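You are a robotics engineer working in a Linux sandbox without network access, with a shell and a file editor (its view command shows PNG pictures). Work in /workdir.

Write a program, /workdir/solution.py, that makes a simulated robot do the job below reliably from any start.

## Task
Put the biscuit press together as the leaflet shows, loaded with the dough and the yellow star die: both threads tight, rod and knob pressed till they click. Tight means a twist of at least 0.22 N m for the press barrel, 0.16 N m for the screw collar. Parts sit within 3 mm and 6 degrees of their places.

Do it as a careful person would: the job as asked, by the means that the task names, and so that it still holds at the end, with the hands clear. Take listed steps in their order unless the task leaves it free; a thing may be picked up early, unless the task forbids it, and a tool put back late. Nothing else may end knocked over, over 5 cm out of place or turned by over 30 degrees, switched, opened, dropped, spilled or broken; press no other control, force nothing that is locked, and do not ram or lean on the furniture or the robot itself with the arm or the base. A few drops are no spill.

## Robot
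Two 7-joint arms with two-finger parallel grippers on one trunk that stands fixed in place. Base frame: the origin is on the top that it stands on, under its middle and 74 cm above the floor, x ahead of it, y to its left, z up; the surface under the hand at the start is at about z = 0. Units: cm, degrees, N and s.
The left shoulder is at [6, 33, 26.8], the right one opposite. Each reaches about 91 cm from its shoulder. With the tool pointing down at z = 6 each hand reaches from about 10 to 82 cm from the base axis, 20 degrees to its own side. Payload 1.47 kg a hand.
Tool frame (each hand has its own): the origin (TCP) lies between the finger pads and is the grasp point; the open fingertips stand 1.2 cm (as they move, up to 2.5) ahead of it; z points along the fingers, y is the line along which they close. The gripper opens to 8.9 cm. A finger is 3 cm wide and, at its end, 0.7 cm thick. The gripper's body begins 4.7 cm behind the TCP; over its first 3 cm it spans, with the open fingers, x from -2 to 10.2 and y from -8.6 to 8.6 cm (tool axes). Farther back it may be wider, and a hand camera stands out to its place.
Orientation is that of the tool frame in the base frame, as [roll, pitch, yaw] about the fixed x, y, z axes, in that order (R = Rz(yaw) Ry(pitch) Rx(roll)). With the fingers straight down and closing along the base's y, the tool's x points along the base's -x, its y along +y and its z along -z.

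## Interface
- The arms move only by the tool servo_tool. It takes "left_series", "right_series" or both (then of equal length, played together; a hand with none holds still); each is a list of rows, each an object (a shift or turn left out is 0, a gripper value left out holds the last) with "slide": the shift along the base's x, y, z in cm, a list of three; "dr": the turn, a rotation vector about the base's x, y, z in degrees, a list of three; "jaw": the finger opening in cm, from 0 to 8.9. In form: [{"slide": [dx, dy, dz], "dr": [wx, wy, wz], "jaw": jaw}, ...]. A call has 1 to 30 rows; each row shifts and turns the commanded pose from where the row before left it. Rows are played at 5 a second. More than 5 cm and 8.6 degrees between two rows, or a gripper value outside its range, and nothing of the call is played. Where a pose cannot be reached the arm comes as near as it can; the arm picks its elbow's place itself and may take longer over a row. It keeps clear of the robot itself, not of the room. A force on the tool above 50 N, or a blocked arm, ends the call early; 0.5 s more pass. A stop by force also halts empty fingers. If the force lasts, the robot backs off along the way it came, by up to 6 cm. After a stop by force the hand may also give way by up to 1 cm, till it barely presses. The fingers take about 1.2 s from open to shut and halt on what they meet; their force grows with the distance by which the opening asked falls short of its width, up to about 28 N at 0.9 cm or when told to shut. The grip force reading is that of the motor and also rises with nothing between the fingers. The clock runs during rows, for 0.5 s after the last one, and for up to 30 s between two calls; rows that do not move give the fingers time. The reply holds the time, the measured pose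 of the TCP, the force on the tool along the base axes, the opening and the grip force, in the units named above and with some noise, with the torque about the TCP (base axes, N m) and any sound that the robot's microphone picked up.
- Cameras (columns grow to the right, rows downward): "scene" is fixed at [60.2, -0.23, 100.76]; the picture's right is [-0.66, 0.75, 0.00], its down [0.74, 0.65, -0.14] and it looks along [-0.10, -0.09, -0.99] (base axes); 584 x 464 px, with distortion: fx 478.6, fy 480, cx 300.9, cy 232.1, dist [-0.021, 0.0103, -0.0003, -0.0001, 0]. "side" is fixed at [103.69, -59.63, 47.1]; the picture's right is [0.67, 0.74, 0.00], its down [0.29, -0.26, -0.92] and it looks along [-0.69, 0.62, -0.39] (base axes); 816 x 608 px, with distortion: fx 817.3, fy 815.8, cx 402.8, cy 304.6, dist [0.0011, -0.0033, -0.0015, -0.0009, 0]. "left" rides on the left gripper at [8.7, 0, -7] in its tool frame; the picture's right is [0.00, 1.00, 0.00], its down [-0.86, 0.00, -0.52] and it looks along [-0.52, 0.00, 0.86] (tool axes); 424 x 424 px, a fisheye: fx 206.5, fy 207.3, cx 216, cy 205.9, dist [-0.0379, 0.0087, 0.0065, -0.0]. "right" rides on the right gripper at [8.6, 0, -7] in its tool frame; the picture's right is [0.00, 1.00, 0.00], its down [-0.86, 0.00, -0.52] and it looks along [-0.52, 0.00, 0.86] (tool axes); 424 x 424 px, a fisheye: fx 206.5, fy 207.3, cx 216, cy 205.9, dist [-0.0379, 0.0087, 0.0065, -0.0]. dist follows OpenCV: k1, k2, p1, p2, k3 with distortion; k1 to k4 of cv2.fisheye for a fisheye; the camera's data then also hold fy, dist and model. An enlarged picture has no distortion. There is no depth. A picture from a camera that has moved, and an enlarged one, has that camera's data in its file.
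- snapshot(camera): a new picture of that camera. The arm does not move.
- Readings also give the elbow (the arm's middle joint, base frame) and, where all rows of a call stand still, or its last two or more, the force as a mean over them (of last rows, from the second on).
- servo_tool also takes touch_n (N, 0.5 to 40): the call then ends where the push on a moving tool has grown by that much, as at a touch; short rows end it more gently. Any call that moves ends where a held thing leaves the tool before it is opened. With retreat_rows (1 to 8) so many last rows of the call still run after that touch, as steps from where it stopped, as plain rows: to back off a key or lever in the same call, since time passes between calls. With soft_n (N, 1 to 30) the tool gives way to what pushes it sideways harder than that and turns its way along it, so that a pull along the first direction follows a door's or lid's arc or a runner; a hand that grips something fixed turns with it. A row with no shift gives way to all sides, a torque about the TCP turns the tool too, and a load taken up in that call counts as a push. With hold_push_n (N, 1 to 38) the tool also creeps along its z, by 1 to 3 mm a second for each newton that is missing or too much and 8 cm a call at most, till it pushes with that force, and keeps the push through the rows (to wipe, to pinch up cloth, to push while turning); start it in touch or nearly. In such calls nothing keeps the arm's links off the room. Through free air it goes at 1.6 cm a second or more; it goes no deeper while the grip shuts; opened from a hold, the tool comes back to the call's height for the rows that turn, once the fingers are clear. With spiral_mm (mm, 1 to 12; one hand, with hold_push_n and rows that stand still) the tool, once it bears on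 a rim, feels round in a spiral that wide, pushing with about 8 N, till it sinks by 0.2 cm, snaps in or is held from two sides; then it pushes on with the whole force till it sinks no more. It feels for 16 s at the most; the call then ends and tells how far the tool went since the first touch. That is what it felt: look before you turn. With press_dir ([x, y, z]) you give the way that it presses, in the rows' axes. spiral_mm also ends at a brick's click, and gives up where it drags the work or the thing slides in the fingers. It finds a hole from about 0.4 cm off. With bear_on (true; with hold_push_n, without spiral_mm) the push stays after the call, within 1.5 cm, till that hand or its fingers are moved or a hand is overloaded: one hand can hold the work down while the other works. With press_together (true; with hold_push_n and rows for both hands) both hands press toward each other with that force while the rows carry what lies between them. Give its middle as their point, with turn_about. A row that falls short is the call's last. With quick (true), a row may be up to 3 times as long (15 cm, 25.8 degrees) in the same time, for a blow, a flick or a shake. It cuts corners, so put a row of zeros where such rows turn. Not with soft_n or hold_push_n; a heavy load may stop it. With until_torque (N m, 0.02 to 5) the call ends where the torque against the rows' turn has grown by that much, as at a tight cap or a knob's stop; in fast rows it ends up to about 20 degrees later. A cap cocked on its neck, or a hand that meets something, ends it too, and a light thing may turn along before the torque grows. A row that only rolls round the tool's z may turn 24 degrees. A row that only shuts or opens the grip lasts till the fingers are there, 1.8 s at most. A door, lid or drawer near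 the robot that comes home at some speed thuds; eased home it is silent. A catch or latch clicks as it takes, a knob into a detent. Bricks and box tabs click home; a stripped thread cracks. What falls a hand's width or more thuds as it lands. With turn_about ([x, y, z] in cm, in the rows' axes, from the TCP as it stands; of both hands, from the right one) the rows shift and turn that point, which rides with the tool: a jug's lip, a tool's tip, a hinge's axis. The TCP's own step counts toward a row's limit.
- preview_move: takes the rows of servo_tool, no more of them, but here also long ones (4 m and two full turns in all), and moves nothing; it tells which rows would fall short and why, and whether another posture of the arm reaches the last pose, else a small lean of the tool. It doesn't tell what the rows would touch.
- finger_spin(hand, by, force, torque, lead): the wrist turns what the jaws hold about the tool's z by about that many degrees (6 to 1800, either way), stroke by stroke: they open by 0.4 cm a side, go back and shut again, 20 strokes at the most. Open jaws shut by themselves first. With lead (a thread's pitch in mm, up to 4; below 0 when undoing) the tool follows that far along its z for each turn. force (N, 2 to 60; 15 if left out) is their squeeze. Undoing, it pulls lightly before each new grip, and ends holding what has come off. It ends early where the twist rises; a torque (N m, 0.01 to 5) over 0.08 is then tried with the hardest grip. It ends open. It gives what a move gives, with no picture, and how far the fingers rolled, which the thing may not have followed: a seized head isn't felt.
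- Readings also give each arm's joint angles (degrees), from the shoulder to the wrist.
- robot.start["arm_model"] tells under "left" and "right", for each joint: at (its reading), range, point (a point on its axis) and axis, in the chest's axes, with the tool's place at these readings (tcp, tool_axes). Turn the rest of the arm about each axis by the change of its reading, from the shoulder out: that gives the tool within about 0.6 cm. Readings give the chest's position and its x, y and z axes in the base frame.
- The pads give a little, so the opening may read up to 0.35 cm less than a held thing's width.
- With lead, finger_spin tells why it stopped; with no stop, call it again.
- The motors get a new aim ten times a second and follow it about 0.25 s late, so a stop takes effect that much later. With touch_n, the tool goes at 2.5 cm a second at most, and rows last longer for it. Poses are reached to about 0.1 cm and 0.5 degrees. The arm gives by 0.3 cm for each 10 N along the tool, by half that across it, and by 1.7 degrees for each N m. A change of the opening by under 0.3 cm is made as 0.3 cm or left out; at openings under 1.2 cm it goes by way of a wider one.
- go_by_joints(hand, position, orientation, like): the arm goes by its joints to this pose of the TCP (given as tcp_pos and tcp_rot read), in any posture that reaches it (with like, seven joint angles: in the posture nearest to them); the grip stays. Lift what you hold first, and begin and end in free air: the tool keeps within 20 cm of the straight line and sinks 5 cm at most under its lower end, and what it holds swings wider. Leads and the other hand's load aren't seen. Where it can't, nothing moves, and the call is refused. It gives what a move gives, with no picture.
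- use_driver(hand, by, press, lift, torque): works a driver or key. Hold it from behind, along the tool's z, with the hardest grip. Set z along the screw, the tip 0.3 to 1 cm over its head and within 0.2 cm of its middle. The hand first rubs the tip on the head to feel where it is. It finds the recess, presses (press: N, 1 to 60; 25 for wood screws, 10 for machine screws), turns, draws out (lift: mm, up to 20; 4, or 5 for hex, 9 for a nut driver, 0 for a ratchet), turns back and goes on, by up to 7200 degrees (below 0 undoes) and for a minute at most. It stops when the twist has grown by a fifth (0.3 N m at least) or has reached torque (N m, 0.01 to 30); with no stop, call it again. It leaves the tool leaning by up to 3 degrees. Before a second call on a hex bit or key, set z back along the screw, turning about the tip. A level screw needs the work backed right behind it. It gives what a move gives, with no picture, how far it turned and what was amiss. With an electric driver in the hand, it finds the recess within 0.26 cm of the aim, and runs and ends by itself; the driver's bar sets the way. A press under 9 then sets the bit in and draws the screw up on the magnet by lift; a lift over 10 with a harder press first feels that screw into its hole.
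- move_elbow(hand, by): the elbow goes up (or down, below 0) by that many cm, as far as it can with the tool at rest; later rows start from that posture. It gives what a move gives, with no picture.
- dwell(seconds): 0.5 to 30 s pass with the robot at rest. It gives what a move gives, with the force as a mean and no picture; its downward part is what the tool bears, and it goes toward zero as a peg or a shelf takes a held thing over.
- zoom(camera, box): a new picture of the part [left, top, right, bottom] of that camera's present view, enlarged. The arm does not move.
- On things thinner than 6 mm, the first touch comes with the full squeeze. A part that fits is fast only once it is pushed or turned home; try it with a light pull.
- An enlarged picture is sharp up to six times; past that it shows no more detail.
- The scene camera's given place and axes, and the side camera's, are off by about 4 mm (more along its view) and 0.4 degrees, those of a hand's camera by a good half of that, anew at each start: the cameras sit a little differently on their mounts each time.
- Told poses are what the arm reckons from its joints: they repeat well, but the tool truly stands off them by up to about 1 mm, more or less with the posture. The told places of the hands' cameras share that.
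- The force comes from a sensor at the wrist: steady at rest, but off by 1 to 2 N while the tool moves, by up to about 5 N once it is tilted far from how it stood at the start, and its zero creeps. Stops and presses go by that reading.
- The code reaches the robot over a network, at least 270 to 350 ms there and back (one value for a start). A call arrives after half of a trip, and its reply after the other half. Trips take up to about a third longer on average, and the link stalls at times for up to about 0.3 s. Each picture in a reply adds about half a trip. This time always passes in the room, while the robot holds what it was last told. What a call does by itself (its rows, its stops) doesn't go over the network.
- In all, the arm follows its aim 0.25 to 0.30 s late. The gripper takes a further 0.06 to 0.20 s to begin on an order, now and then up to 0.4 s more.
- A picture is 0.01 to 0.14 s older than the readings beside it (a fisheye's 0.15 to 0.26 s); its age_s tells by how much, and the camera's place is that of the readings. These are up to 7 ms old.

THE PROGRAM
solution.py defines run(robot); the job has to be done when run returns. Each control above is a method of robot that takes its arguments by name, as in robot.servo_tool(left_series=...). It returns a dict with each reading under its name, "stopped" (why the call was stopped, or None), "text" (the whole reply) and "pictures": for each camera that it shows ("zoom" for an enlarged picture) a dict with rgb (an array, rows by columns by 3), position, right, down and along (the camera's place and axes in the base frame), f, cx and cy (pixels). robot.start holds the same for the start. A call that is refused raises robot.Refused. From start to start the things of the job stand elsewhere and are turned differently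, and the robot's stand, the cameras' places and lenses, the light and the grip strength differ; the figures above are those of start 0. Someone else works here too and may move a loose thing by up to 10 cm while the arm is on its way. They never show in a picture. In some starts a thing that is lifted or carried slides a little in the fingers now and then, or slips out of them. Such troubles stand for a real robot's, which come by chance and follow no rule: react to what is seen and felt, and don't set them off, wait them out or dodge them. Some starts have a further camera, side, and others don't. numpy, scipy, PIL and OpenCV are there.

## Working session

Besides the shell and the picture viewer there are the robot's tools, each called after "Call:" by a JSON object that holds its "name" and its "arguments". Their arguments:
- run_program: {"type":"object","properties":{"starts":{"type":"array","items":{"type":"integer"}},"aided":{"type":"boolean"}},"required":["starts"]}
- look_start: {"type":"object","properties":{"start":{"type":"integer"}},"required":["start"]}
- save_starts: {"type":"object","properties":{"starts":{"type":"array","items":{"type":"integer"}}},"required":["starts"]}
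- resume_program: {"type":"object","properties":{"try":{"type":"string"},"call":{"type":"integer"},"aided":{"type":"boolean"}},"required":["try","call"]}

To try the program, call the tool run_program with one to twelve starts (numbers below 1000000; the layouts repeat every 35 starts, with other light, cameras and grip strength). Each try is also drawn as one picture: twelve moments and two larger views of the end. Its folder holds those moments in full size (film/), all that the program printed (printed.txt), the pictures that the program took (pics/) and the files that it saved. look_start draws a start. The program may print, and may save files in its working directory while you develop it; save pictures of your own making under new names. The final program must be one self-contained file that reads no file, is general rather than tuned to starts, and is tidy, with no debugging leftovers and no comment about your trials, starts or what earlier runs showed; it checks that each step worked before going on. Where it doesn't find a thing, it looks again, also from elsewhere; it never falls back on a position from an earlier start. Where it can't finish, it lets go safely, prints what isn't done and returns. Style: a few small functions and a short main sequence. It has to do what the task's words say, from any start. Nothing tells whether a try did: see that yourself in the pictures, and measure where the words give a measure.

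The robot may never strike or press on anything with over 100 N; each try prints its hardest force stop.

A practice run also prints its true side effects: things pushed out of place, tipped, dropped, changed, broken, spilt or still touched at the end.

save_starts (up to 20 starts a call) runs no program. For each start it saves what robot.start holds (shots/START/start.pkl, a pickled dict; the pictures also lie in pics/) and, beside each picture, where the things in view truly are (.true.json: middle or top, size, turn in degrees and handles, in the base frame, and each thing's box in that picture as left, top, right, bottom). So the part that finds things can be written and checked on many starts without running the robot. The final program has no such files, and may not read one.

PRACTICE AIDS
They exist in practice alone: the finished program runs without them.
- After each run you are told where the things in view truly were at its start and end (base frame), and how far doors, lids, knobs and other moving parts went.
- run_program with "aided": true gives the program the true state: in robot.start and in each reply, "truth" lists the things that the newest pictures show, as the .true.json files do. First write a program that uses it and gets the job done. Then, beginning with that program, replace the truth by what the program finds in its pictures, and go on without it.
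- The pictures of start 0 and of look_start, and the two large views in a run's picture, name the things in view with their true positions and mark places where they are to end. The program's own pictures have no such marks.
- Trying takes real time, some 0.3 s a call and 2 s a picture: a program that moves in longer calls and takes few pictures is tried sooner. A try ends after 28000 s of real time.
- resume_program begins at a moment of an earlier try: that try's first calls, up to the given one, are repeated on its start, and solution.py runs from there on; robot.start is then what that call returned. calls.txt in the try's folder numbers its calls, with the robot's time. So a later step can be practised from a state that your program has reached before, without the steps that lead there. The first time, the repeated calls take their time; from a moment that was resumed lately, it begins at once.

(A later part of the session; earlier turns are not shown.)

```bash
cd /workdir && cat p3_arm.py
```

```text
# ---------------------------------------------------------------- the robot

SIDE = {"left": 1, "right": -1}
OTHER = {"left": "right", "right": "left"}
WIDE = 8.9
CHANCE = np.random.default_rng(0)               # so that a second attempt need not repeat the first
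PAD = 1.55                                      # half a finger's width


def fingertip(jaw):
    """How far the fingertips stand ahead of the TCP at that opening."""
    return np.sqrt(5.47 ** 2 - (jaw / 2 - .95) ** 2) - 3


def gripper(pose, jaw):
    """The gripper as boxes; the first six are its fingers."""
    y, z = jaw / 2, fingertip(jaw)
    boxes = [Box((-PAD, s * (y + a), z - b), (PAD, s * (y + c), z - d)) for s in (-1, 1)
             for a, b, c, d in ((0, 4.4, .7, 0), (.7, 4.4, 1.3, 1.1), (0, 6.5, 2.8, 3.6))]
    boxes += [Box((-2, -y - 4.4, -9), (2.8, y + 4.4, -4.6)), Box((-3.8, -4.5, -15), (3.8, 4.5, -8.5)),
              Box((-5.5, -1.6, -12.3), (-3.2, 1.6, -8.5)), Box((7.5, -1.6, -10.4), (11.1, 1.6, -6.8)),
              Box((3.7, -1, -13), (8.5, 1, -9))]
    return [Thing(box, pose) for box in boxes]


@cache
def gripper_points(jaw):
    """Points all over the gripper's surface, in the tool's frame."""
    points = []
    for k, part in enumerate(gripper(np.eye(4), jaw)):
        box, step = part.shape, .8 if k < 6 else 1.3
        grid = np.array([*product(*(np.linspace(a, b, 2 + int((b - a) / step)) for a, b in zip(box.low, box.high)))])
        points.append(grid[box.distance(grid) > -1e-6])
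    return np.vstack(points)


def clearance(points, things, radii=0.0):
    """The least gap between balls at the points and the things, as far as it is under 4 cm."""
    gaps = [4.0]
    for thing in things:
        near = np.linalg.norm(points - thing.middle, axis=1) - radii < thing.shape.reach + 4
        if near.any():
            gaps.append((thing.distance(points[near]) - (radii + 0 * near)[near]).min())
    return min(gaps)


def camera_pose(picture):
    return frame(picture["position"], picture["along"], picture["right"])


class Arm:
    """One arm's kinematics and bulk."""

    def __init__(self, start, hand):
        model, self.side = start["arm_model"][hand], SIDE[hand]
        chest = np.vstack([np.c_[np.transpose(start["chest axes"]), start["chest position"]], [0, 0, 0, 1]])
        self.zero, (self.low, self.high) = np.array(model["at"]), np.transpose(model["range"])
        self.points, self.axes = to_world(chest, model["point"]), np.array(model["axis"]) @ chest[:3, :3].T
        self.tool = chest @ frame(model["tcp"], model["tool_axes"][2], model["tool_axes"][0])

    def forward(self, joints):
        """The tool's pose, and a point and the direction of each joint's axis."""
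        turns = Rotation.from_rotvec(self.axes * (joints - self.zero)[:, None], degrees=True).as_matrix()
        pose, points, axes = np.eye(4), [], []
        for point, axis, rotation in zip(self.points, self.axes, turns):
            points.append(pose[:3, :3] @ point + pose[:3, 3])
            axes.append(pose[:3, :3] @ axis)
            pose[:3, :3] = pose[:3, :3] @ rotation
            pose[:3, 3] = points[-1] - pose[:3, :3] @ point
        return pose @ self.tool, np.array(points), np.array(axes)

    def inverse(self, goal, joints):
        """Joints that reach the goal with the third left as it is, or None."""
        joints = np.array(joints, float)
        for _ in range(20):
            pose, points, axes = self.forward(joints)
            error = np.r_[(goal - pose)[:3, 3] / 30, np.radians(turn_between(pose, goal))]
            if abs(error).max() < .002:
                joints[::2] = (joints[::2] + 180) % 360 - 180
                return joints if (joints > self.low + 8).all() and (joints < self.high - 8).all() else None
            slopes = np.vstack([np.cross(axes, pose[:3, 3] - points).T / 30, axes.T]) * [1, 1, 0, 1, 1, 1, 1]
            step = slopes.T @ np.linalg.solve(slopes @ slopes.T + 1e-4 * np.eye(6), error)
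            joints += np.degrees(step) * min(1, .6 / abs(step).max())
        return None

    def postures(self, goal):
        """Joints that reach the goal with room to spare, the easiest first."""
        x, y, _ = to_world(goal, -27 * Z) - self.points[0]
        bearing = np.degrees(np.arctan2(y, x)) * self.axes[0, 2]
        for elbow, (roll, spin) in product((0, -30, 30), ((0, 0), (-90, 0), (90, 0), (-90, 140), (90, -140))):
            joints = self.inverse(goal, [bearing, 0, elbow, 110, roll, 70, spin])
            if joints is not None and self.at_ease(joints):
                yield joints

    @staticmethod
    def at_ease(joints):
        return (abs(joints - [40, 0, 0, 92, 0, 90, 0]) < [85, 70, 90, 68, 135, 72, 161]).all()

    def balls(self, joints):
        """Centres and radii of balls that cover the links."""
        pose, p, a = self.forward(joints)
        inner, outer = -7 * self.side * a[1], 8 * self.side * a[5]
        links = [(p[1], p[2], 5.5), (p[3] - 6 * a[3], p[3] + 6 * a[3], 5.5), (p[3], p[5], 5.5), (p[5], p[6], 5),
                 (p[6] - 8 * pose[:3, 2], to_world(pose, -18 * Z), 4.8),
                 (p[1] + inner, p[1] + inner + 14 * unit(p[2] - p[1]), 4.7),
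                 (p[5] + outer, p[5] + outer + 16 * unit(p[3] - p[5]), 4)]
        return (np.vstack([np.linspace(start, end, 8) for start, end, _ in links]),
                np.repeat([radius for *_, radius in links], 8))


class Rig:
    """The robot with its newest readings, and what it knows of the things round it."""

    def __init__(self, robot):
        self.robot, self.reading, self.cameras = robot, robot.start, robot.start["pictures"]
        self.arms = {hand: Arm(robot.start, hand) for hand in SIDE}
        self.tints = {camera: table_tint(picture["rgb"]) for camera, picture in self.cameras.items()}
        self.mounts = {hand: np.linalg.inv(self.pose(hand)) @ camera_pose(self.cameras[hand]) for hand in SIDE}
        self.drift = np.zeros(3)                # how far the scene camera stands off its told place
        self.floors = [Thing(Box((-50, -90, -9), (90, 90, 0)), np.eye(4))]
        self.fixtures, self.wall = [], 46.0
        self.things = {}                        # what is loose on the table, by name
        self.held = {}                          # for a hand, the name of its part and the part in the tool's frame
        self.sounds = ""
        self.setbacks = 0                       # in the present step
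        self.built = {"ring": 0.0}              # the parts of the press and their heights

    def call(self, control, **arguments):
        try:
            reply = getattr(self.robot, control)(**arguments)
        except self.robot.Refused as refusal:
            raise Setback(f"{control} was refused: {refusal}") from None
        if "left_tcp_pos" in reply:
            self.reading = reply
        self.sounds += str(reply.get("heard") or "")
        for hand in list(self.held):
            if self.jaw(hand) < .5 or self.read(hand, "grip_force") < .8:
                raise Setback(f"the {self.held.pop(hand)[0]} slipped from the fingers")
        return reply

    def read(self, hand, name):
        return np.array(self.reading[f"{hand}_{name}"])

    def pose(self, hand):
        rotation = Rotation.from_euler("xyz", self.read(hand, "tcp_rot"), degrees=True).as_matrix()
        return frame(self.read(hand, "tcp_pos"), rotation[:, 2], rotation[:, 0])

    def jaw(self, hand):
        return round(float(self.read(hand, "opening")), 1)

    def load(self, hand):
        return self.held[hand][1].moved(self.pose(hand))

    def tool(self, hand):
        """The gripper and what it holds."""
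        return gripper(self.pose(hand), self.jaw(hand)) + ([self.load(hand)] if hand in self.held else [])

    def tool_points(self, hand):
        """Points all over the gripper and what it holds, in the tool's frame."""
        load = [outline(self.held[hand][1])] if hand in self.held else []
        return np.vstack([gripper_points(self.jaw(hand)), *load])

    def loose(self, without):
        return [thing for name, thing in self.things.items() if name not in without]

    def look(self, camera, points, margin, without=(), slack=(.03, .03)):
        """An enlarged picture of the points and what lies within the margin round them."""
        data, points = self.cameras[camera], np.atleast_2d(points)
        local = to_local(self.pose(camera) @ self.mounts[camera] if camera in SIDE else camera_pose(data), points)
        off = np.linalg.norm(local[:, :2], axis=1) + 1e-6
        spread = np.arctan2(off, local[:, 2]) / off if camera in SIDE else 1 / local[:, 2]
        pixels = data["f"] * spread[:, None] * local[:, :2] + [data["cx"], data["cy"]]
        border = data["f"] * margin / np.linalg.norm(local, axis=1)[:, None]
        low, high, size = (pixels - border).min(0), (pixels + border).max(0), np.array(data["rgb"].shape[1::-1])
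        half = size / 2 * np.clip(((high - low) / size).max(), 1 / 6, 1)
        centre = np.clip((low + high) / 2, half, size - half)
        picture = self.call("zoom", camera=camera, box=[*centre - half, *centre + half])["pictures"]["zoom"]
        picture = {**picture, "position": picture["position"] + self.drift * (camera == "scene")}
        screens = self.loose(without) + self.fixtures[:1] + self.tool("left") + self.tool("right")
        return View(picture, self.tints[camera], points.mean(0), screens, slack)

    def body(self, hand, joints=None):
        joints = self.read(hand, "joint angles") if joints is None else joints
        return Thing(Balls(*self.arms[hand].balls(joints)), np.eye(4))

    def around(self, hand, without=()):
        """All that this arm may run into."""
        return self.floors + self.fixtures + self.loose(without) + self.tool(OTHER[hand]) + [self.body(OTHER[hand])]

    def gap(self, hand, joints, things):
        """The least gap between the things and the arm with its gripper and load."""
        points = to_world(self.arms[hand].forward(joints)[0], self.tool_points(hand))
        return min(self.arm_gap(hand, joints, things), clearance(points, things))

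    def arm_gap(self, hand, joints, things):
        centres, radii = self.arms[hand].balls(joints)
        return clearance(centres, things, radii)

    def posture(self, hand, poses, things):
        """Joints for the first pose from which the arm can go on through the others, or None."""
        for first in self.arms[hand].postures(poses[0]):
            joints = first
            for pose in poses:
                joints = self.arms[hand].inverse(pose, joints)
                if joints is None or not Arm.at_ease(joints) or self.arm_gap(hand, joints, things) < 1.5:
                    break
            else:
                return first
        return None

    def routes(self, hand, start, end):
        """Ways from some joints to others: over all that is loose, or straight, then round by chance."""
        arm = self.arms[hand]
        poses = [arm.forward(joints)[0] for joints in (start, end)]
        hang = max(-(self.tool_points(hand) @ pose[2, :3]).min() for pose in poses)
        safe = max([outline(thing)[:, 2].max() for thing in self.loose(())], default=12) + hang + 2
        far = np.linalg.norm((poses[1] - poses[0])[:2, 3]) > 6
        for spread, height in product([0] + [25] * 8, (safe, 0, 38, 48) if far else (0, safe, 38, 48)):
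            up, down = (arm.inverse(shift(Z * max(height - pose[2, 3], 0)) @ pose, joints)
                        for pose, joints in zip(poses, (start, end)))
            if up is not None and down is not None:
                via = (up + down) / 2 + CHANCE.uniform(-spread, spread, 7) * [1, 1, 1, 1, 0, 1, 0]
                if not spread or Arm.at_ease(via):
                    stops = [up, via, down] if spread else [up, down]
                    yield [start, *(stop for stop in stops if abs(stop - [start, end]).max(1).min() > 3), end]

    def route(self, hand, end):
        """Joints to pass, from the present ones to the last, on a way through free air."""
        start, things = self.read(hand, "joint angles"), self.around(hand)
        least = min(self.gap(hand, joints, things) for joints in (start, end)) - .3
        for need in (2.5, 1.0):
            for route in self.routes(hand, start, end):
                if all(self.gap(hand, joints, things) > min(need, least) for a, b in pairwise(route)
                       for joints in np.linspace(a, b, 3 + int(abs(b - a).max() / 4))[1:]):
                    return route
        raise Setback("there is no free way for the arm")

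    def travel(self, hand, goal, joints=None):
        """Goes to a pose by the joints, round whatever is in the way."""
        joints = self.posture(hand, [goal], self.around(hand)) if joints is None else joints
        if joints is None:
            raise Setback("a pose is out of reach")
        stops = [stop for a, b in pairwise(self.route(hand, joints))
                 for stop in np.linspace(a, b, 2 + int(abs(b - a).max() / 100))[1:]]
        for stop in stops:
            pose = goal if stop is stops[-1] else self.arms[hand].forward(stop)[0]
            reply = self.call("go_by_joints", hand=hand, position=list(pose[:3, 3]), like=list(stop),
                              orientation=list(Rotation.from_matrix(pose[:3, :3]).as_euler("xyz", degrees=True)))
            if reply["stopped"]:
                raise Setback(reply["stopped"])

    def station(self, hand, height=32):
        """Where the hand waits, out of the scene camera's way."""
        return frame([35, SIDE[hand] * min(38, self.wall - 15 if hand == "left" else 38), height], -Z, X)

    def park(self, hand):
        if abs(self.pose(hand) - self.station(hand)).max() > .5:
            self.travel(hand, self.station(hand))

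    def follow(self, hand, poses, **options):
        """Plays a row for each pose; tells why it stopped early, if it did."""
        rows = [{"slide": list((b - a)[:3, 3]), "dr": list(turn_between(a, b))}
                for a, b in pairwise([self.pose(hand), *poses])]
        for k in range(0, len(rows), 30):
            stopped = self.call("servo_tool", **{f"{hand}_series": rows[k:k + 30]}, **options)["stopped"]
            if stopped:
                return stopped
        return None

    def feel(self, hand, goal, pace, **options):
        """Goes straight to a pose, by that many cm a row; tells why it stopped early, if it did."""
        start = self.pose(hand)
        slide, spin = (goal - start)[:3, 3], turn_between(start, goal)
        count = 1 + int(max(np.linalg.norm(slide) / pace, np.linalg.norm(spin) / 6))
        return self.follow(hand, [shift(slide * part) @ turn(spin * part, start[:3, 3]) @ start
                                  for part in np.linspace(0, 1, count + 1)[1:]], **options)

    def move(self, hand, goal, pace=2.0, **options):
        stopped = self.feel(hand, goal, pace, **options)
        if stopped:
            raise Setback(stopped)

    def slide(self, hand, by, pace=2.0):
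        self.move(hand, shift(by) @ self.pose(hand), pace)

    def back_off(self, hand, by):
        self.slide(hand, -by * self.pose(hand)[:3, 2])

    def set_jaw(self, hand, jaw):
        self.call("servo_tool", **{f"{hand}_series": [{"jaw": float(min(jaw, WIDE))}]})

    def let_go(self, hand):
        del self.held[hand]
        self.set_jaw(hand, self.jaw(hand) + 2.4)

    def wrench(self, hand):
        """The force on the resting tool, and the torque about its TCP."""
        self.call("dwell", seconds=.5)
        return np.array([self.read(hand, "ft_force"), self.read(hand, "moment")])
```

```bash
cd /workdir && sed -n 1,330p p4_job.py
```

```text
# ---------------------------------------------------------------- finding things

SURE = {"spring": .62, "rod": .6, "dough": .65}     # the least match that tells a thing from others
MIDDLE = np.array([42.0, 0, 0])


def map_room(rig, view):
    """Finds what stays put: the leaflet on its stand, the boards with their fittings, and the wall."""
    leaflet, boards = find_flat("leaflet", view)[:1], find_flat("board", view)[:2]
    if len(leaflet + boards) < 3 or min(map(score, leaflet + boards)) < .45:
        raise Setback("the leaflet and the two boards were not all found")
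    board = max(boards, key=lambda thing: thing.foot[1]).pose
    rig.wall = max(rig.wall, view.at_height(view.table_top(), 0)[:, 1].max())
    rig.floors += [Thing(Box((-12.8, -9.8, -1), (12.8, 9.8, 1)), thing.pose) for thing in boards]
    rig.fixtures = [*leaflet, Thing(Box((-20, -21, 0), (-5, 21, 1)), leaflet[0].pose @ turn(-60.5 * Y)),
                    Thing(Box((-50, rig.wall, 0), (90, 99, 150)), np.eye(4)),
                    Thing(SHAPES["peg"], board @ shift([-8, -4, 1])), Thing(SHAPES["socket"], board @ shift([-8, 5, 1]))]
    rig.things["rod"] = Thing(STANDING_ROD, rig.fixtures[-1].pose)


def settle(rig, name, thing, eye):
    """The thing moved along the line of sight till it rests on the table, a board or a die's pedestal."""
    points = outline(thing, .3)
    lowest = points[:, 2].min()
    under = points[points[:, 2] < lowest + .3].mean(0) * [1, 1, 0] + Z / 2
    level = 0 if clearance(under[None], rig.floors) > -.3 else 2 if "die" in name and lowest > 1.4 else 1
    sight = thing.middle - eye
    return thing.moved(shift(sight / sight[2] * (level - lowest)))


def mark(thing):
    return to_world(thing.pose, thing.shape.mark)


def find(rig, name, shape, camera, view):
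    """Looks closely at the thing's last place and at each patch of its colour; gives the thing or None."""
    others, found = rig.loose([name]), []
    places = [mark(rig.things[name])] if name in rig.things else []
    patches = blobs(view, shape, 6, others + rig.fixtures[:1])
    poses = [pose for tilt in RESTS.get(name, (0,))[:2] for pose in rest_poses(name, shape, tilt)]
    rough = sorted((search(poses, view, point, 2.5) for point in patches), key=score, reverse=True)
    for point in places + [mark(thing) for thing in rough[:3] if thing.score > .35]:
        close = rig.look(camera, point, 2 * shape.reach + 2, [name])
        found.append(settle(rig, name, recognise(name, shape, [close], point), close.eye))
        if found[-1].score > SURE.get(name, .76) + .05:
            break
    return max((thing for thing in found if thing.score > SURE.get(name, .76)), key=score, default=None)


def find_from_elsewhere(rig, name, shape):
    """Goes over the table with the hands' cameras."""
    for hand in SIDE:
        for x, y in ((42, 34), (56, 34), (56, 12), (42, 12)):
            point = np.array([x, SIDE[hand] * y, 0])
            rig.travel(hand, frame([x, np.clip(point[1], -50, rig.wall - 15), 32], -Z, X))
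            thing = find(rig, name, shape, hand, rig.look(hand, point, 17, [name]))
            if thing:
                return thing
        rig.park(hand)
    raise Setback(f"the {name} was not found")


def true_up(rig):
    """Learns how far the scene camera is off, from where the hands' cameras see the press."""
    press = rig.things["press"]
    seen = [fit(press, [rig.look(hand, outline(press), 4, ["press"])], (2, 2, .01, .01, .01, .01), 2.5) for hand in SIDE]
    offsets = [thing.foot - press.foot for thing in seen if thing.score > .6]
    rig.drift = np.mean(offsets or [np.zeros(3)], axis=0)
    rig.things = {name: thing.moved(shift(rig.drift)) for name, thing in rig.things.items()}
    rig.floors, rig.fixtures = ([thing.moved(shift(rig.drift)) for thing in group] for group in (rig.floors, rig.fixtures))


def survey(rig, *needed):
    """Brings the map of the table up to date, and makes sure of the things that are needed next."""
    for hand in SIDE:
        rig.park(hand)
    first = not rig.fixtures
    view = rig.look("scene", MIDDLE, 100, list(rig.things))
    if first:
        map_room(rig, view)
        view.screens = view.screens + rig.fixtures[:1]
    taken = [*rig.built, *(name for name, _ in rig.held.values())]
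    shapes = {"press": stack(rig.built)} | {name: SHAPES[name] for name in [*PARTS, "blue die", "pink die"] if name not in taken}
    for name, shape in shapes.items():
        known = rig.things.get(name)
        if name in needed or known is None or view.match(known, .8).score < .55:
            thing = find(rig, name, shape, "scene", view)
            if thing or name in needed:
                rig.things[name] = thing or find_from_elsewhere(rig, name, shape)
    if first:
        rig.fixtures += [Thing(SHAPES["peg"], shift(thing.foot - 2 * Z)) for name, thing in rig.things.items() if "die" in name]
        true_up(rig)


# ---------------------------------------------------------------- taking a part

# width, tip: what the fingers close on at the part's top, and how high on it their tips then stand.
# girth, low: the same for the middle of a grip that leaves the top free for the other hand.
# meets, drop, seat: the height of its foot as it first meets the press, as it is let go, and as it then sits.
# shows: the least match that it gives when it is in the press.
Part = namedtuple("Part", "width tip girth low meets drop seat shows")
PARTS = {
    "die": Part(5.0, .32, 5.0, .35, 3.4, 3.08, 1.4, .4),
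    "barrel": Part(5.0, 8.5, 5.0, 4.0, 3.4, 2.85, 2.85, .55),
    "dough": Part(4.1, 4.6, 4.1, 1.5, 12.6, 8.0, 2.1, .2),
    "piston": Part(2.0, 2.4, 4.3, .6, 12.6, 10.2, 8.3, .45),
    "rod": Part(1.0, 3.9, 1.0, 1.5, 11.9, 10.35, 10.35, .3),
    "collar": Part(5.8, .8, 5.8, .9, 19.45, 13.5, 11.95, .55),
    "spring": Part(1.9, 3.5, 1.9, 1.2, 20.85, 13.7, 13.7, .5),
    "knob": Part(4.0, 1.4, 2.1, .6, 20.85, 19.6, 19.6, .55),
}
EITHER_WAY_UP, CLICKS = ("die", "dough", "spring"), ("rod", "knob")
SLACK = 2.6                                     # how much wider than a part the fingers come at it
Grip = namedtuple("Grip", "cost thing pose width overlap")


def grip_pose(thing, height, azimuth, lean, depth, width):
    """The tool with its tips that far past a point on the axis; it leans to its camera's side."""
    return (frame(thing.foot, thing.axis, Z + .01 * X) @ turn(azimuth * Z) @ shift(height * Z) @ turn(lean * Y)
            @ frame((fingertip(width) - depth) * Z, -Z, X))


def backed(pose, by):
    return pose @ shift(-by * Z)


def top_grips(name, thing):
    part = PARTS[name]
    return [Grip(0, thing, grip_pose(thing, part.tip, azimuth, 0, 0, part.width), part.width,
                 SHAPES[name].height - part.tip) for azimuth in range(0, 360, 15)]


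def low_grips(name, thing):
    part = PARTS[name]
    return [Grip(5 - depth + abs(lean) / 100, thing, grip_pose(thing, part.low, azimuth, lean, depth, part.girth),
                 part.girth, depth + SHAPES[name].radius)
            for azimuth, lean, depth in product(range(0, 360, 15), (90, -90, 110, -110, 130, -130, 180), (1.1, .7, .4))]


def room(rig, pose, width, things):
    """How much room the gripper has as it comes in open and then shuts."""
    wide = gripper_points(min(width + SLACK, WIDE))
    points = to_world(pose, np.vstack([gripper_points(width), wide, wide[::3] - 3 * Z, wide[::3] - 7 * Z]))
    return min(clearance(points, things), 6 * clearance(points, rig.floors), 1.5)


def easiest(rig, hands, grips, without, stand_off):
    """The best of the grips that a hand can reach, with that hand and its joints at the stand-off."""
    things, options = rig.fixtures + rig.loose(without), []
    for grip in grips:
        gap = room(rig, grip.pose, grip.width, things)
        for hand in hands if gap > .1 else ():
            effort = (np.linalg.norm(turn_between(rig.pose(hand), grip.pose)) / 200
                      + abs(backed(grip.pose, 25)[1, 3] - 25 * SIDE[hand]) / 60 + CHANCE.uniform(0, .05 + .5 * rig.setbacks))
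            options.append((grip.cost + effort + 1 / (gap + .1), hand, grip))
    for _, hand, grip in sorted(options, key=lambda option: option[0])[:80]:
        joints = rig.posture(hand, [backed(grip.pose, grip.overlap + stand_off), grip.pose], rig.around(hand, without))
        if joints is not None:
            return hand, grip, joints
    raise Setback("there is no room for a grip")


def grips_on_table(name, thing):
    ways = [thing] + [thing.moved(turn(180 * thing.pose[:3, 0], thing.middle))] * (name in EITHER_WAY_UP)
    grips = [grip for way in ways for grip in top_grips(name, way) + low_grips(name, way)]
    return [grip._replace(cost=grip.cost + angle(grip.pose[:3, 2], -Z) / 60) for grip in grips if grip.pose[2, 2] < -.7]


def in_jaws(rig, hand, thing):
    """The thing in the tool's frame, as the shut fingers centre it."""
    thing = thing.moved(np.linalg.inv(rig.pose(hand)))
    return thing.moved(shift(-thing.middle[1] * Y) @ swing(thing.axis, thing.axis * [1, 0, 1], thing.middle))


def close_on(rig, hand, name, grip):
    rig.move(hand, grip.pose, .4, touch_n=6)
    rig.set_jaw(hand, grip.width - .6 if name == "dough" else 0)
    if not grip.width - .8 < rig.jaw(hand) < grip.width + .4:
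        raise Setback(f"the fingers missed the {name}")
    rig.held[hand] = name, in_jaws(rig, hand, Thing(SHAPES[name], grip.thing.pose))


def pick_up(rig, name):
    """Takes a part from the table, looking at it twice on the way in."""
    hands, views = list(SIDE), []
    for stand_off in (13, 4, 3):
        hand, grip, joints = easiest(rig, hands, grips_on_table(name, rig.things[name]), [name], stand_off)
        hands = [hand]
        if abs(rig.jaw(hand) - min(grip.width + SLACK, WIDE)) > .4:
            rig.set_jaw(hand, grip.width + SLACK)
        rig.travel(hand, backed(grip.pose, grip.overlap + stand_off), joints)
        if len(views) < 2:
            views.append(rig.look(hand, outline(grip.thing), 2.5, [name]))
            thing = recognise(name, SHAPES[name], views, mark(grip.thing))
            if thing.score < SURE.get(name, .76) - .12:
                raise Setback(f"the {name} is no longer where it was")
            rig.things[name] = settle(rig, name, thing, views[-1].eye)
    close_on(rig, hand, name, grip)
    del rig.things[name]
    rig.slide(hand, 9 * Z, 1.0)


def meeting(rig, giver, grip):
    """Where the giver can hold its part out for that grip of the other hand: the motion there, and joints."""
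    taker, given = OTHER[giver], rig.pose(giver)
    towards, away = -given[:3, 2], -grip.pose[:3, 2]
    now = frame(grip.thing.middle, towards - away, towards + away + .01 * given[:3, 0])
    things = rig.floors + rig.fixtures + rig.loose(())
    for z, roll, x, yaw in product((24, 30, 36), (0, 30, -30, 90, -90, 180), (48, 55), (0, 20, -20)):
        motion = frame([x, 0, z], heading(90 * SIDE[giver] + yaw), Z) @ turn(roll * Z) @ np.linalg.inv(now)
        poses = {giver: [motion @ given, backed(motion @ given, 9)],
                 taker: [backed(motion @ grip.pose, grip.overlap + 10), motion @ grip.pose]}
        if all(clearance(to_world(pose, gripper_points(WIDE)), things) > 3 for way in poses.values() for pose in way):
            joints = {hand: rig.posture(hand, way, things) for hand, way in poses.items()}
            if all(found is not None for found in joints.values()):
                return motion, joints
    return None


def hand_over(rig, giver, name):
    """Passes a part that lay on its side or on its head to the other hand, which takes it by the top."""
    taker, fingers = OTHER[giver], gripper(rig.pose(giver), rig.jaw(giver))
    grips = [grip._replace(cost=-min(clearance(to_world(grip.pose, gripper_points(grip.width)), fingers), .2) * 20
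                           - abs(grip.pose[:3, 1] @ rig.pose(giver)[:3, 1]) + grip.pose[:3, 0] @ rig.pose(giver)[:3, 2] * -.1)
             for grip in top_grips(name, rig.load(giver))]
    for grip in sorted(grips, key=lambda grip: grip.cost)[:3]:
        plan = meeting(rig, giver, grip)
        if plan:
            break
    else:
        raise Setback("the hands cannot meet")
    motion, joints = plan
    rig.travel(giver, motion @ rig.pose(giver), joints[giver])
    rig.set_jaw(taker, grip.width + SLACK)
    rig.travel(taker, backed(motion @ grip.pose, grip.overlap + 10), joints[taker])
    views = []
    for stand_off in (3.5, 2.5):
        thing = rig.load(giver)
        views.append(rig.look(taker, outline(thing), 2))
        thing = fit(thing, views, (.7, .7, .7, 8, 8, 8), 1.5)
        if thing.score < .45:
            raise Setback(f"the {name} is not seen in the fingers")
        rig.held[giver] = name, in_jaws(rig, giver, thing)
        thing = rig.load(giver)
        pose = frame(thing.foot + thing.axis * (PARTS[name].tip + fingertip(grip.width)), -thing.axis,
                     (motion @ grip.pose)[:3, 0])
        rig.move(taker, backed(pose, grip.overlap + stand_off))
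    close_on(rig, taker, name, grip._replace(thing=thing, pose=pose))
    rig.let_go(giver)
    rig.back_off(giver, 9)
    rig.park(giver)


def fetch(rig, name):
    """Gets the part into a hand, held by its top; tells which hand that is."""
    if not rig.held:
        pick_up(rig, name)
    (hand, (_, thing)), = rig.held.items()
    if angle(thing.axis, -Z) < 45:
        return hand
    hand_over(rig, hand, name)
    return OTHER[hand]


# ---------------------------------------------------------------- putting a part in

def watch(rig, hand, point):
    """Brings a hand's camera to where it sees the point from the side; tells from which azimuth."""
    things = rig.around(hand)
    for distance, rise, azimuth in product((32, 27), (30, 42), np.array([90, 70, 110, 50]) * SIDE[hand]):
        pose = frame(0 * Z, -heading(azimuth, 68 - rise), heading(azimuth))
        pose = shift(point + distance * heading(azimuth, 90 - rise) - (pose @ rig.mounts[hand])[:3, 3]) @ pose
        joints = rig.posture(hand, [pose], things)
        if joints is not None and rig.gap(hand, joints, things) > 3:
            rig.set_jaw(hand, WIDE)
            rig.travel(hand, pose, joints)
            return azimuth
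    raise Setback("there is no place from which to watch the press")


def two_views(rig, hand, points):
    """From the working hand, which is trusted only sideways, and from the watching one."""
    return [rig.look(hand, points, 1.5, ["press"], (.03, 1)), rig.look(OTHER[hand], points, 2, ["press"])]


def over_press(rig, hand, azimuth=None):
    """The tool's pose that holds its part upright, a little over the press."""
    press, thing, pose = rig.things["press"], rig.load(hand), rig.pose(hand)
    if azimuth is not None:
        upright = frame(0 * Z, -Z, heading(azimuth)) @ np.linalg.inv(pose)
        thing, pose = thing.moved(upright), upright @ pose
    lean = swing(thing.axis, Z, thing.foot) if angle(thing.axis, Z) > 2 else np.eye(4)
    return shift(press.foot + (press.shape.height + 2) * Z - thing.foot) @ lean @ pose


def line_up(rig, hand, name):
    """Holds the part over the press, and moves it till both cameras see the two in line."""
    watcher, press = OTHER[hand], rig.things["press"]
    azimuth = watch(rig, watcher, to_world(press.pose, press.shape.height * Z))
    for swivel in (-55, -70, -40, 55, -125):
        pose = over_press(rig, hand, azimuth + swivel * SIDE[watcher])
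        way = [pose, shift(Z * (PARTS[name].drop - press.shape.height - 2)) @ pose]
        joints = rig.posture(hand, way, rig.around(hand))
        if joints is not None:
            break
    rig.travel(hand, pose, joints)
    for look in range(6):
        press, thing = rig.things["press"], rig.load(hand)
        points = np.vstack([outline(press), outline(thing)])
        views = two_views(rig, hand, points[abs(points[:, 2] - press.shape.height + 1) < (9 if look else 30)])
        press = fit(press, views, (2, 2, 1, .5, .5, .5), .6 if look else 2)
        thing = max(fit(thing, views, (.5, .5, 1, 5, 5, 5), .4), fit(thing, views, (1, 1, 1, 9, 9, 9), 1.5),
                    key=lambda found: found.score - .1 * np.linalg.norm(found.middle - thing.middle))
        if press.score < .5 or thing.score < SURE.get(name, .76) - .3:
            raise Setback(f"the {name} is not seen over the press")
        mouth = to_world(press.pose, PARTS[name].meets * Z)
        sag = Z * (mouth[2] - PARTS[name].meets)
        rig.things["press"] = Thing(press.shape, shift(mouth * [1, 1, 0]))
        rig.held[hand] = name, thing.moved(np.linalg.inv(rig.pose(hand)) @ shift(-sag))
        if look and np.linalg.norm((mouth - thing.foot)[:2]) < .2 and angle(thing.axis, Z) < 3:
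            return
        rig.move(hand, over_press(rig, hand), 1.0)
    raise Setback(f"the {name} did not come into line")


def lower(rig, hand, name):
    """Feels the part down into its place; where it catches on the rim, tries a little beside."""
    part, above, height = PARTS[name], over_press(rig, hand), rig.things["press"].shape.height + 2
```

```bash
cd /workdir && sed -n 331,640p p4_job.py
```

```text
    for k in range(16):
        beside = shift(.075 * np.sqrt(k) * heading(137.5 * k)) @ above
        rig.move(hand, shift(Z * (part.meets + .6 - height)) @ beside, .5, touch_n=5)
        rig.feel(hand, shift(Z * (part.drop - .3 - height)) @ beside, .12, touch_n=4)
        if rig.load(hand).foot[2] < max(part.meets - .5, part.drop + .5):
            return
        rig.slide(hand, .5 * Z)
    raise Setback(f"the {name} caught on the way in")


def press_down(rig, hand):
    """Presses straight down in short steps till a click is heard, the force is great or the grip slides."""
    start = rig.pose(hand)
    for _ in range(25):
        sunk = start[2, 3] - rig.pose(hand)[2, 3]
        if "snap" in rig.sounds or rig.read(hand, "ft_force")[2] > 40 or sunk > 2:
            return
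        rig.move(hand, shift(-(sunk + .25) * Z) @ start)


def build(rig, name, height):
    """Notes that the part now sits at that height in the press, or with None that it is not there."""
    rig.built = {part: z for part, z in {**rig.built, name: height}.items() if z is not None}
    rig.things["press"] = Thing(stack(rig.built), rig.things["press"].pose)


def put_in(rig, hand, name):
    """Lowers the part into the press and lets go, once it is seen that the press is still under it."""
    line_up(rig, hand, name)
    press, rig.sounds = rig.things["press"], ""
    lower(rig, hand, name)
    seen = fit(press, [rig.look(OTHER[hand], outline(press), 2, ["press"])], (1, 1, 1, .5, .5, .5), 1)
    if seen.score < .45:
        raise Setback("the press is no longer under the part")
    if name in CLICKS:
        press_down(rig, hand)
    rig.slide(hand, Z * (.05 + .06 * max(rig.read(hand, "ft_force")[2], 0)))
    rig.let_go(hand)
    build(rig, name, PARTS[name].seat)
    rig.slide(hand, Z * (rig.things["press"].shape.height + 5.5 - rig.pose(hand)[2, 3]))


def poke(rig, hand, name):
    """Pushes on the middle of the part with the shut fingertips, till it clicks if it should."""
    top = rig.things["press"].foot + Z * (rig.built[name] + SHAPES[name].height + fingertip(0))
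    above = frame(top * [1, 1, 0] + Z * (rig.things["press"].shape.height + 6), -Z, X)
    rig.set_jaw(hand, 0)
    rig.travel(hand, above)
    rig.feel(hand, frame(top - .3 * Z, -Z, X), .15, touch_n=5)
    if name in CLICKS:
        press_down(rig, hand)
    rig.move(hand, above, 1.0)


def seen_in_place(rig, hand, name):
    """The part as that hand's camera sees it, in the frame of the rest of the press."""
    press, height = rig.things["press"], rig.built[name]
    watch(rig, hand, press.foot + press.shape.height * Z)
    view = rig.look(hand, outline(press), 3, ["press"])
    rest = Thing(stack({part: z for part, z in rig.built.items() if part != name}), press.pose)
    cover = [Thing(SHAPES[name], press.pose @ shift(height * Z))] * (name not in ("die", "dough", "piston"))
    screens, view.screens = view.screens, view.screens + cover
    rest = fit(rest, [view], (1, 1, .3, .5, .5, .5), 1.5)
    if rest.score < .5:
        raise Setback("the press is no longer where it was")
    solid = rest.shape.colours != "glass"
    view.screens = screens + [Thing(Round(rest.shape.stretches[solid], rest.shape.colours[solid]), rest.pose)]
    thing = fit(Thing(SHAPES[name], rest.pose @ shift(height * Z)), [view], (.1, .1, 1, 4, 4, 4), .8)
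    return thing.moved(np.linalg.inv(rest.pose))


def check(rig, name):
    """Makes sure that the part sits as it should, looking from both sides and pushing it home if need be."""
    hand, scores = min(SIDE, key=lambda hand: -rig.pose(hand)[2, 2]), []
    if name in CLICKS and "snap" not in rig.sounds:
        poke(rig, OTHER[hand], name)
        if "snap" not in rig.sounds:
            raise Setback(f"the {name} did not click")
    for _ in range(3):
        thing = seen_in_place(rig, hand, name)
        scores.append(thing.score)
        if thing.score > PARTS[name].shows:
            if abs(thing.foot[2] - rig.built[name]) < .45 and angle(thing.axis, Z) < 6:
                return
            if name not in THREADS:
                poke(rig, OTHER[hand], name)
        rig.park(hand)
        hand = OTHER[hand]
    if max(scores) < PARTS[name].shows:
        build(rig, name, None)
    raise Setback(f"the {name} is not seen in its place")


# ---------------------------------------------------------------- screwing

# home: the part's height when tight; torque: what it is tightened to, in N m.
# held: height, lean, depth and width of the grip that holds the press; turned: of the grip on the part.
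Thread = namedtuple("Thread", "home torque held turned")
THREADS = {"barrel": Thread(2.1, .4, (3.2, -65, .75, 5.8), (8.0, 45, .9, 5.0)),
           "collar": Thread(11.2, .3, (5.8, -70, .9, 5.0), (.9, 35, 1.0, 5.8))}
PITCH = .3


def turning_pose(rig, name, azimuth):
    height, *rest = THREADS[name].turned
    return grip_pose(rig.things["press"], rig.built[name] + height, azimuth, *rest)


def steady(rig, name):
    """Takes hold of the press from the side; tells with which hand."""
    hands, (height, lean, depth, width) = list(SIDE), THREADS[name].held
    things, azimuths = rig.fixtures + rig.loose(["press"]), np.arange(0, 360, 10)
    blocked = np.array([clearance(to_world(turning_pose(rig, name, a), gripper_points(WIDE)), things) < 1 for a in azimuths])
    costs = [2 * abs(heading(a)[0]) + blocked @ np.cos(np.radians(azimuths - a)).clip(0) ** 3 for a in azimuths]
    for stand_off in (8, 2.5):
        press = rig.things["press"]
        grips = [Grip(cost, press, grip_pose(press, height, azimuth, lean, depth, width), width, 4)
                 for cost, azimuth in zip(costs, azimuths)]
        hand, grip, joints = easiest(rig, hands, grips, ["press"], stand_off)
        hands = [hand]
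        rig.set_jaw(hand, WIDE)
        rig.travel(hand, backed(grip.pose, grip.overlap + stand_off), joints)
        view = rig.look(hand, outline(press), 2.5, ["press"])
        press = fit(press, [view], (2, 2, .01, .01, .01, .01), 2.0)
        if press.score < .55:
            raise Setback("the press is no longer where it was")
        rig.things["press"] = press
    pose = shift(press.foot - grip.thing.foot) @ grip.pose
    rig.move(hand, backed(pose, 5))
    rig.move(hand, pose, .4, touch_n=6)
    rig.set_jaw(hand, 0)
    if abs(rig.jaw(hand) - width) > .4:
        raise Setback("the fingers missed the press")
    sideways = rig.pose(hand)[:3, 1]
    rig.things["press"] = press.moved(shift(sideways * (sideways @ (rig.pose(hand)[:3, 3] - press.foot)) * [1, 1, 0]))
    return hand


def free_swing(rig, hand, name, middle):
    """The azimuths between which the hand can swing round the part, and joints to come in at the middle."""
    things, pose = rig.around(hand, ["press"]), turning_pose(rig, name, middle)
    start, ends = rig.posture(hand, [backed(pose, 11), pose], things), [middle, middle]
    for k, step in enumerate((10, -10) if start is not None and rig.gap(hand, start, things) > 2.5 else ()):
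        joints = start
        for azimuth in middle + step * np.arange(7):
            joints = rig.arms[hand].inverse(turning_pose(rig, name, azimuth), joints)
            if (joints is None or not Arm.at_ease(joints) or abs(joints[6]) > 125 or rig.arm_gap(hand, joints, things) < 2
                    or rig.gap(hand, joints, things) < .8):
                break
            ends[k] = azimuth
    return ends[0], middle, ends[1], start


def short_of(rig, hand, name, azimuth):
    """How many degrees the hand has still to turn clockwise to reach that azimuth."""
    return turn_between(turning_pose(rig, name, azimuth), rig.pose(hand))[2]


def swing_round(rig, hand, name, end, step, **options):
    """Swings the hand round the press, by that many degrees a row."""
    way = short_of(rig, hand, name, end)
    azimuths = np.linspace(end + way, end, 2 + int(abs(way) / step))[1:]
    rig.follow(hand, [turning_pose(rig, name, azimuth) for azimuth in azimuths], **options)


def twist(rig, holder, rest):
    """The clockwise torque about the press's axis that the holding hand bears, beyond its rest."""
    force, torque = rig.wrench(holder) - rest
    return -torque[2] - np.cross(rig.pose(holder)[:3, 3] - rig.things["press"].foot, force)[2] / 100


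def snug(rig, hand, name, last, rest):
    """Turns on degree by degree while the thread resists; tells whether it came tight."""
    for step in range(int(min(short_of(rig, hand, name, last), 30))):
        rig.move(hand, turn(-Z, rig.things["press"].foot) @ rig.pose(hand))
        torque = twist(rig, OTHER[hand], rest)
        if torque > THREADS[name].torque or step > 2 and torque < .08:
            return torque > THREADS[name].torque
    return False


def stroke(rig, hand, name, last, gently):
    """Grips the part, turns it on till the swing ends or it is tight, and lets go; tells if it is tight."""
    thread, rest = THREADS[name], rig.wrench(OTHER[hand])
    rig.set_jaw(hand, 0)
    if abs(rig.jaw(hand) - thread.turned[-1]) > .4:
        raise Setback(f"the fingers missed the {name}")
    tight = gently and snug(rig, hand, name, last, rest)
    for _ in range(8):
        way = short_of(rig, hand, name, last)
        if tight or way < 3:
            break
        swing_round(rig, hand, name, last, 2.5, until_torque=.22)
        rig.built[name] = max(thread.home, rig.built[name] - PITCH * (way - short_of(rig, hand, name, last)) / 360)
        tight = snug(rig, hand, name, last, rest)
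    rig.set_jaw(hand, thread.turned[-1] + 1.6)
    return tight


def tighten(rig, name):
    """One hand holds the press while the other screws the part down, till it is tight twice running."""
    holder = steady(rig, name)
    hand, (x, y, _), tight = OTHER[holder], rig.pose(holder)[:3, 2], 0
    rig.set_jaw(hand, THREADS[name].turned[-1] + 1.6)
    swings = [free_swing(rig, hand, name, np.degrees(np.arctan2(y, x)) + off) for off in (0, 20, -20, 40, -40)]
    first, middle, last, joints = max(swings, key=lambda swing: swing[0] - swing[2])
    if first - last < 30:
        raise Setback(f"there is no room to turn the {name}")
    rig.travel(hand, backed(turning_pose(rig, name, middle), 11), joints)
    rig.move(hand, turning_pose(rig, name, middle), .5, touch_n=6)
    for _ in range(int(2000 / (first - last))):
        swing_round(rig, hand, name, (first + last) / 2 if tight else first, 6)
        tight = tight + 1 if stroke(rig, hand, name, last, tight > 0) else 0
        if tight == 2:
            break
    swing_round(rig, hand, name, middle, 6)
    rig.back_off(hand, 11)
    rig.set_jaw(holder, WIDE)
    rig.back_off(holder, 9)
    if tight < 2:
        raise Setback(f"the {name} did not come tight")
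    build(rig, name, THREADS[name].home)


# ---------------------------------------------------------------- the job

ATTEMPTS = 9


def put_down(rig, hand):
    """Sets what the hand holds on a free stretch of the table."""
    upright = swing(rig.pose(hand)[:3, 2], -Z, 0 * Z)
    things, load = rig.fixtures + rig.loose(()) + rig.floors[1:], rig.held[hand][1]
    spots = [np.array([x, SIDE[hand] * y, 0]) for x, y in product(range(36, 62, 3), range(-10, 36, 3))]
    spot = max(spots, key=lambda spot: min(thing.distance(spot[None])[0] for thing in things))
    pose = frame(spot, -Z, X if rig.pose(hand)[2, 2] > -.7 else (upright @ rig.pose(hand))[:3, 0])
    depth = -min(outline(load.moved(pose))[:, 2].min(), -2.5)
    rig.travel(hand, shift(Z * (depth + 6)) @ pose)
    rig.feel(hand, shift(Z * (depth - 1)) @ pose, .2, touch_n=3)
    rig.let_go(hand)
    rig.back_off(hand, 12)


def recover(rig, keep):
    """Draws both hands back from the work; a part in the fingers is kept or put down."""
    rig.call("dwell", seconds=1)
    for hand in SIDE:
        if hand not in rig.held:
            rig.set_jaw(hand, rig.jaw(hand) + 2)
    for hand in sorted(SIDE, key=lambda hand: -rig.pose(hand)[2, 3]):
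        if rig.gap(hand, rig.read(hand, "joint angles"), rig.around(hand)) < 2.5 and rig.pose(hand)[2, 3] < 30:
            rig.feel(hand, backed(rig.pose(hand), 10), 1.0, touch_n=15)
    for hand in list(rig.held) * (not keep):
        rig.park(OTHER[hand])
        put_down(rig, hand)


def do_step(rig, name):
    survey(rig, "press", name)
    if name not in rig.built:
        put_in(rig, fetch(rig, name), name)
    check(rig, name)
    if name in THREADS:
        survey(rig, "press")
        tighten(rig, name)
        check(rig, name)


def went_well(action, *arguments):
    try:
        action(*arguments)
    except Setback as setback:
        print(f"Setback: {setback}.")
        return False
    return True


def persist(rig, name):
    """Tries a step till it is done; tells whether it is."""
    for rig.setbacks in range(ATTEMPTS):
        if went_well(do_step, rig, name):
            return True
        any(went_well(recover, rig, rig.setbacks % 3 < 2) for _ in range(2))
    return False


def run(robot):
    rig, left = Rig(robot), list(PARTS)
    while left and persist(rig, left[0]):
        left.pop(0)
    for hand in SIDE:
        went_well(rig.park, hand)
    print(f"Not done: {', '.join(left)}." if left else "The press is together.")
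```

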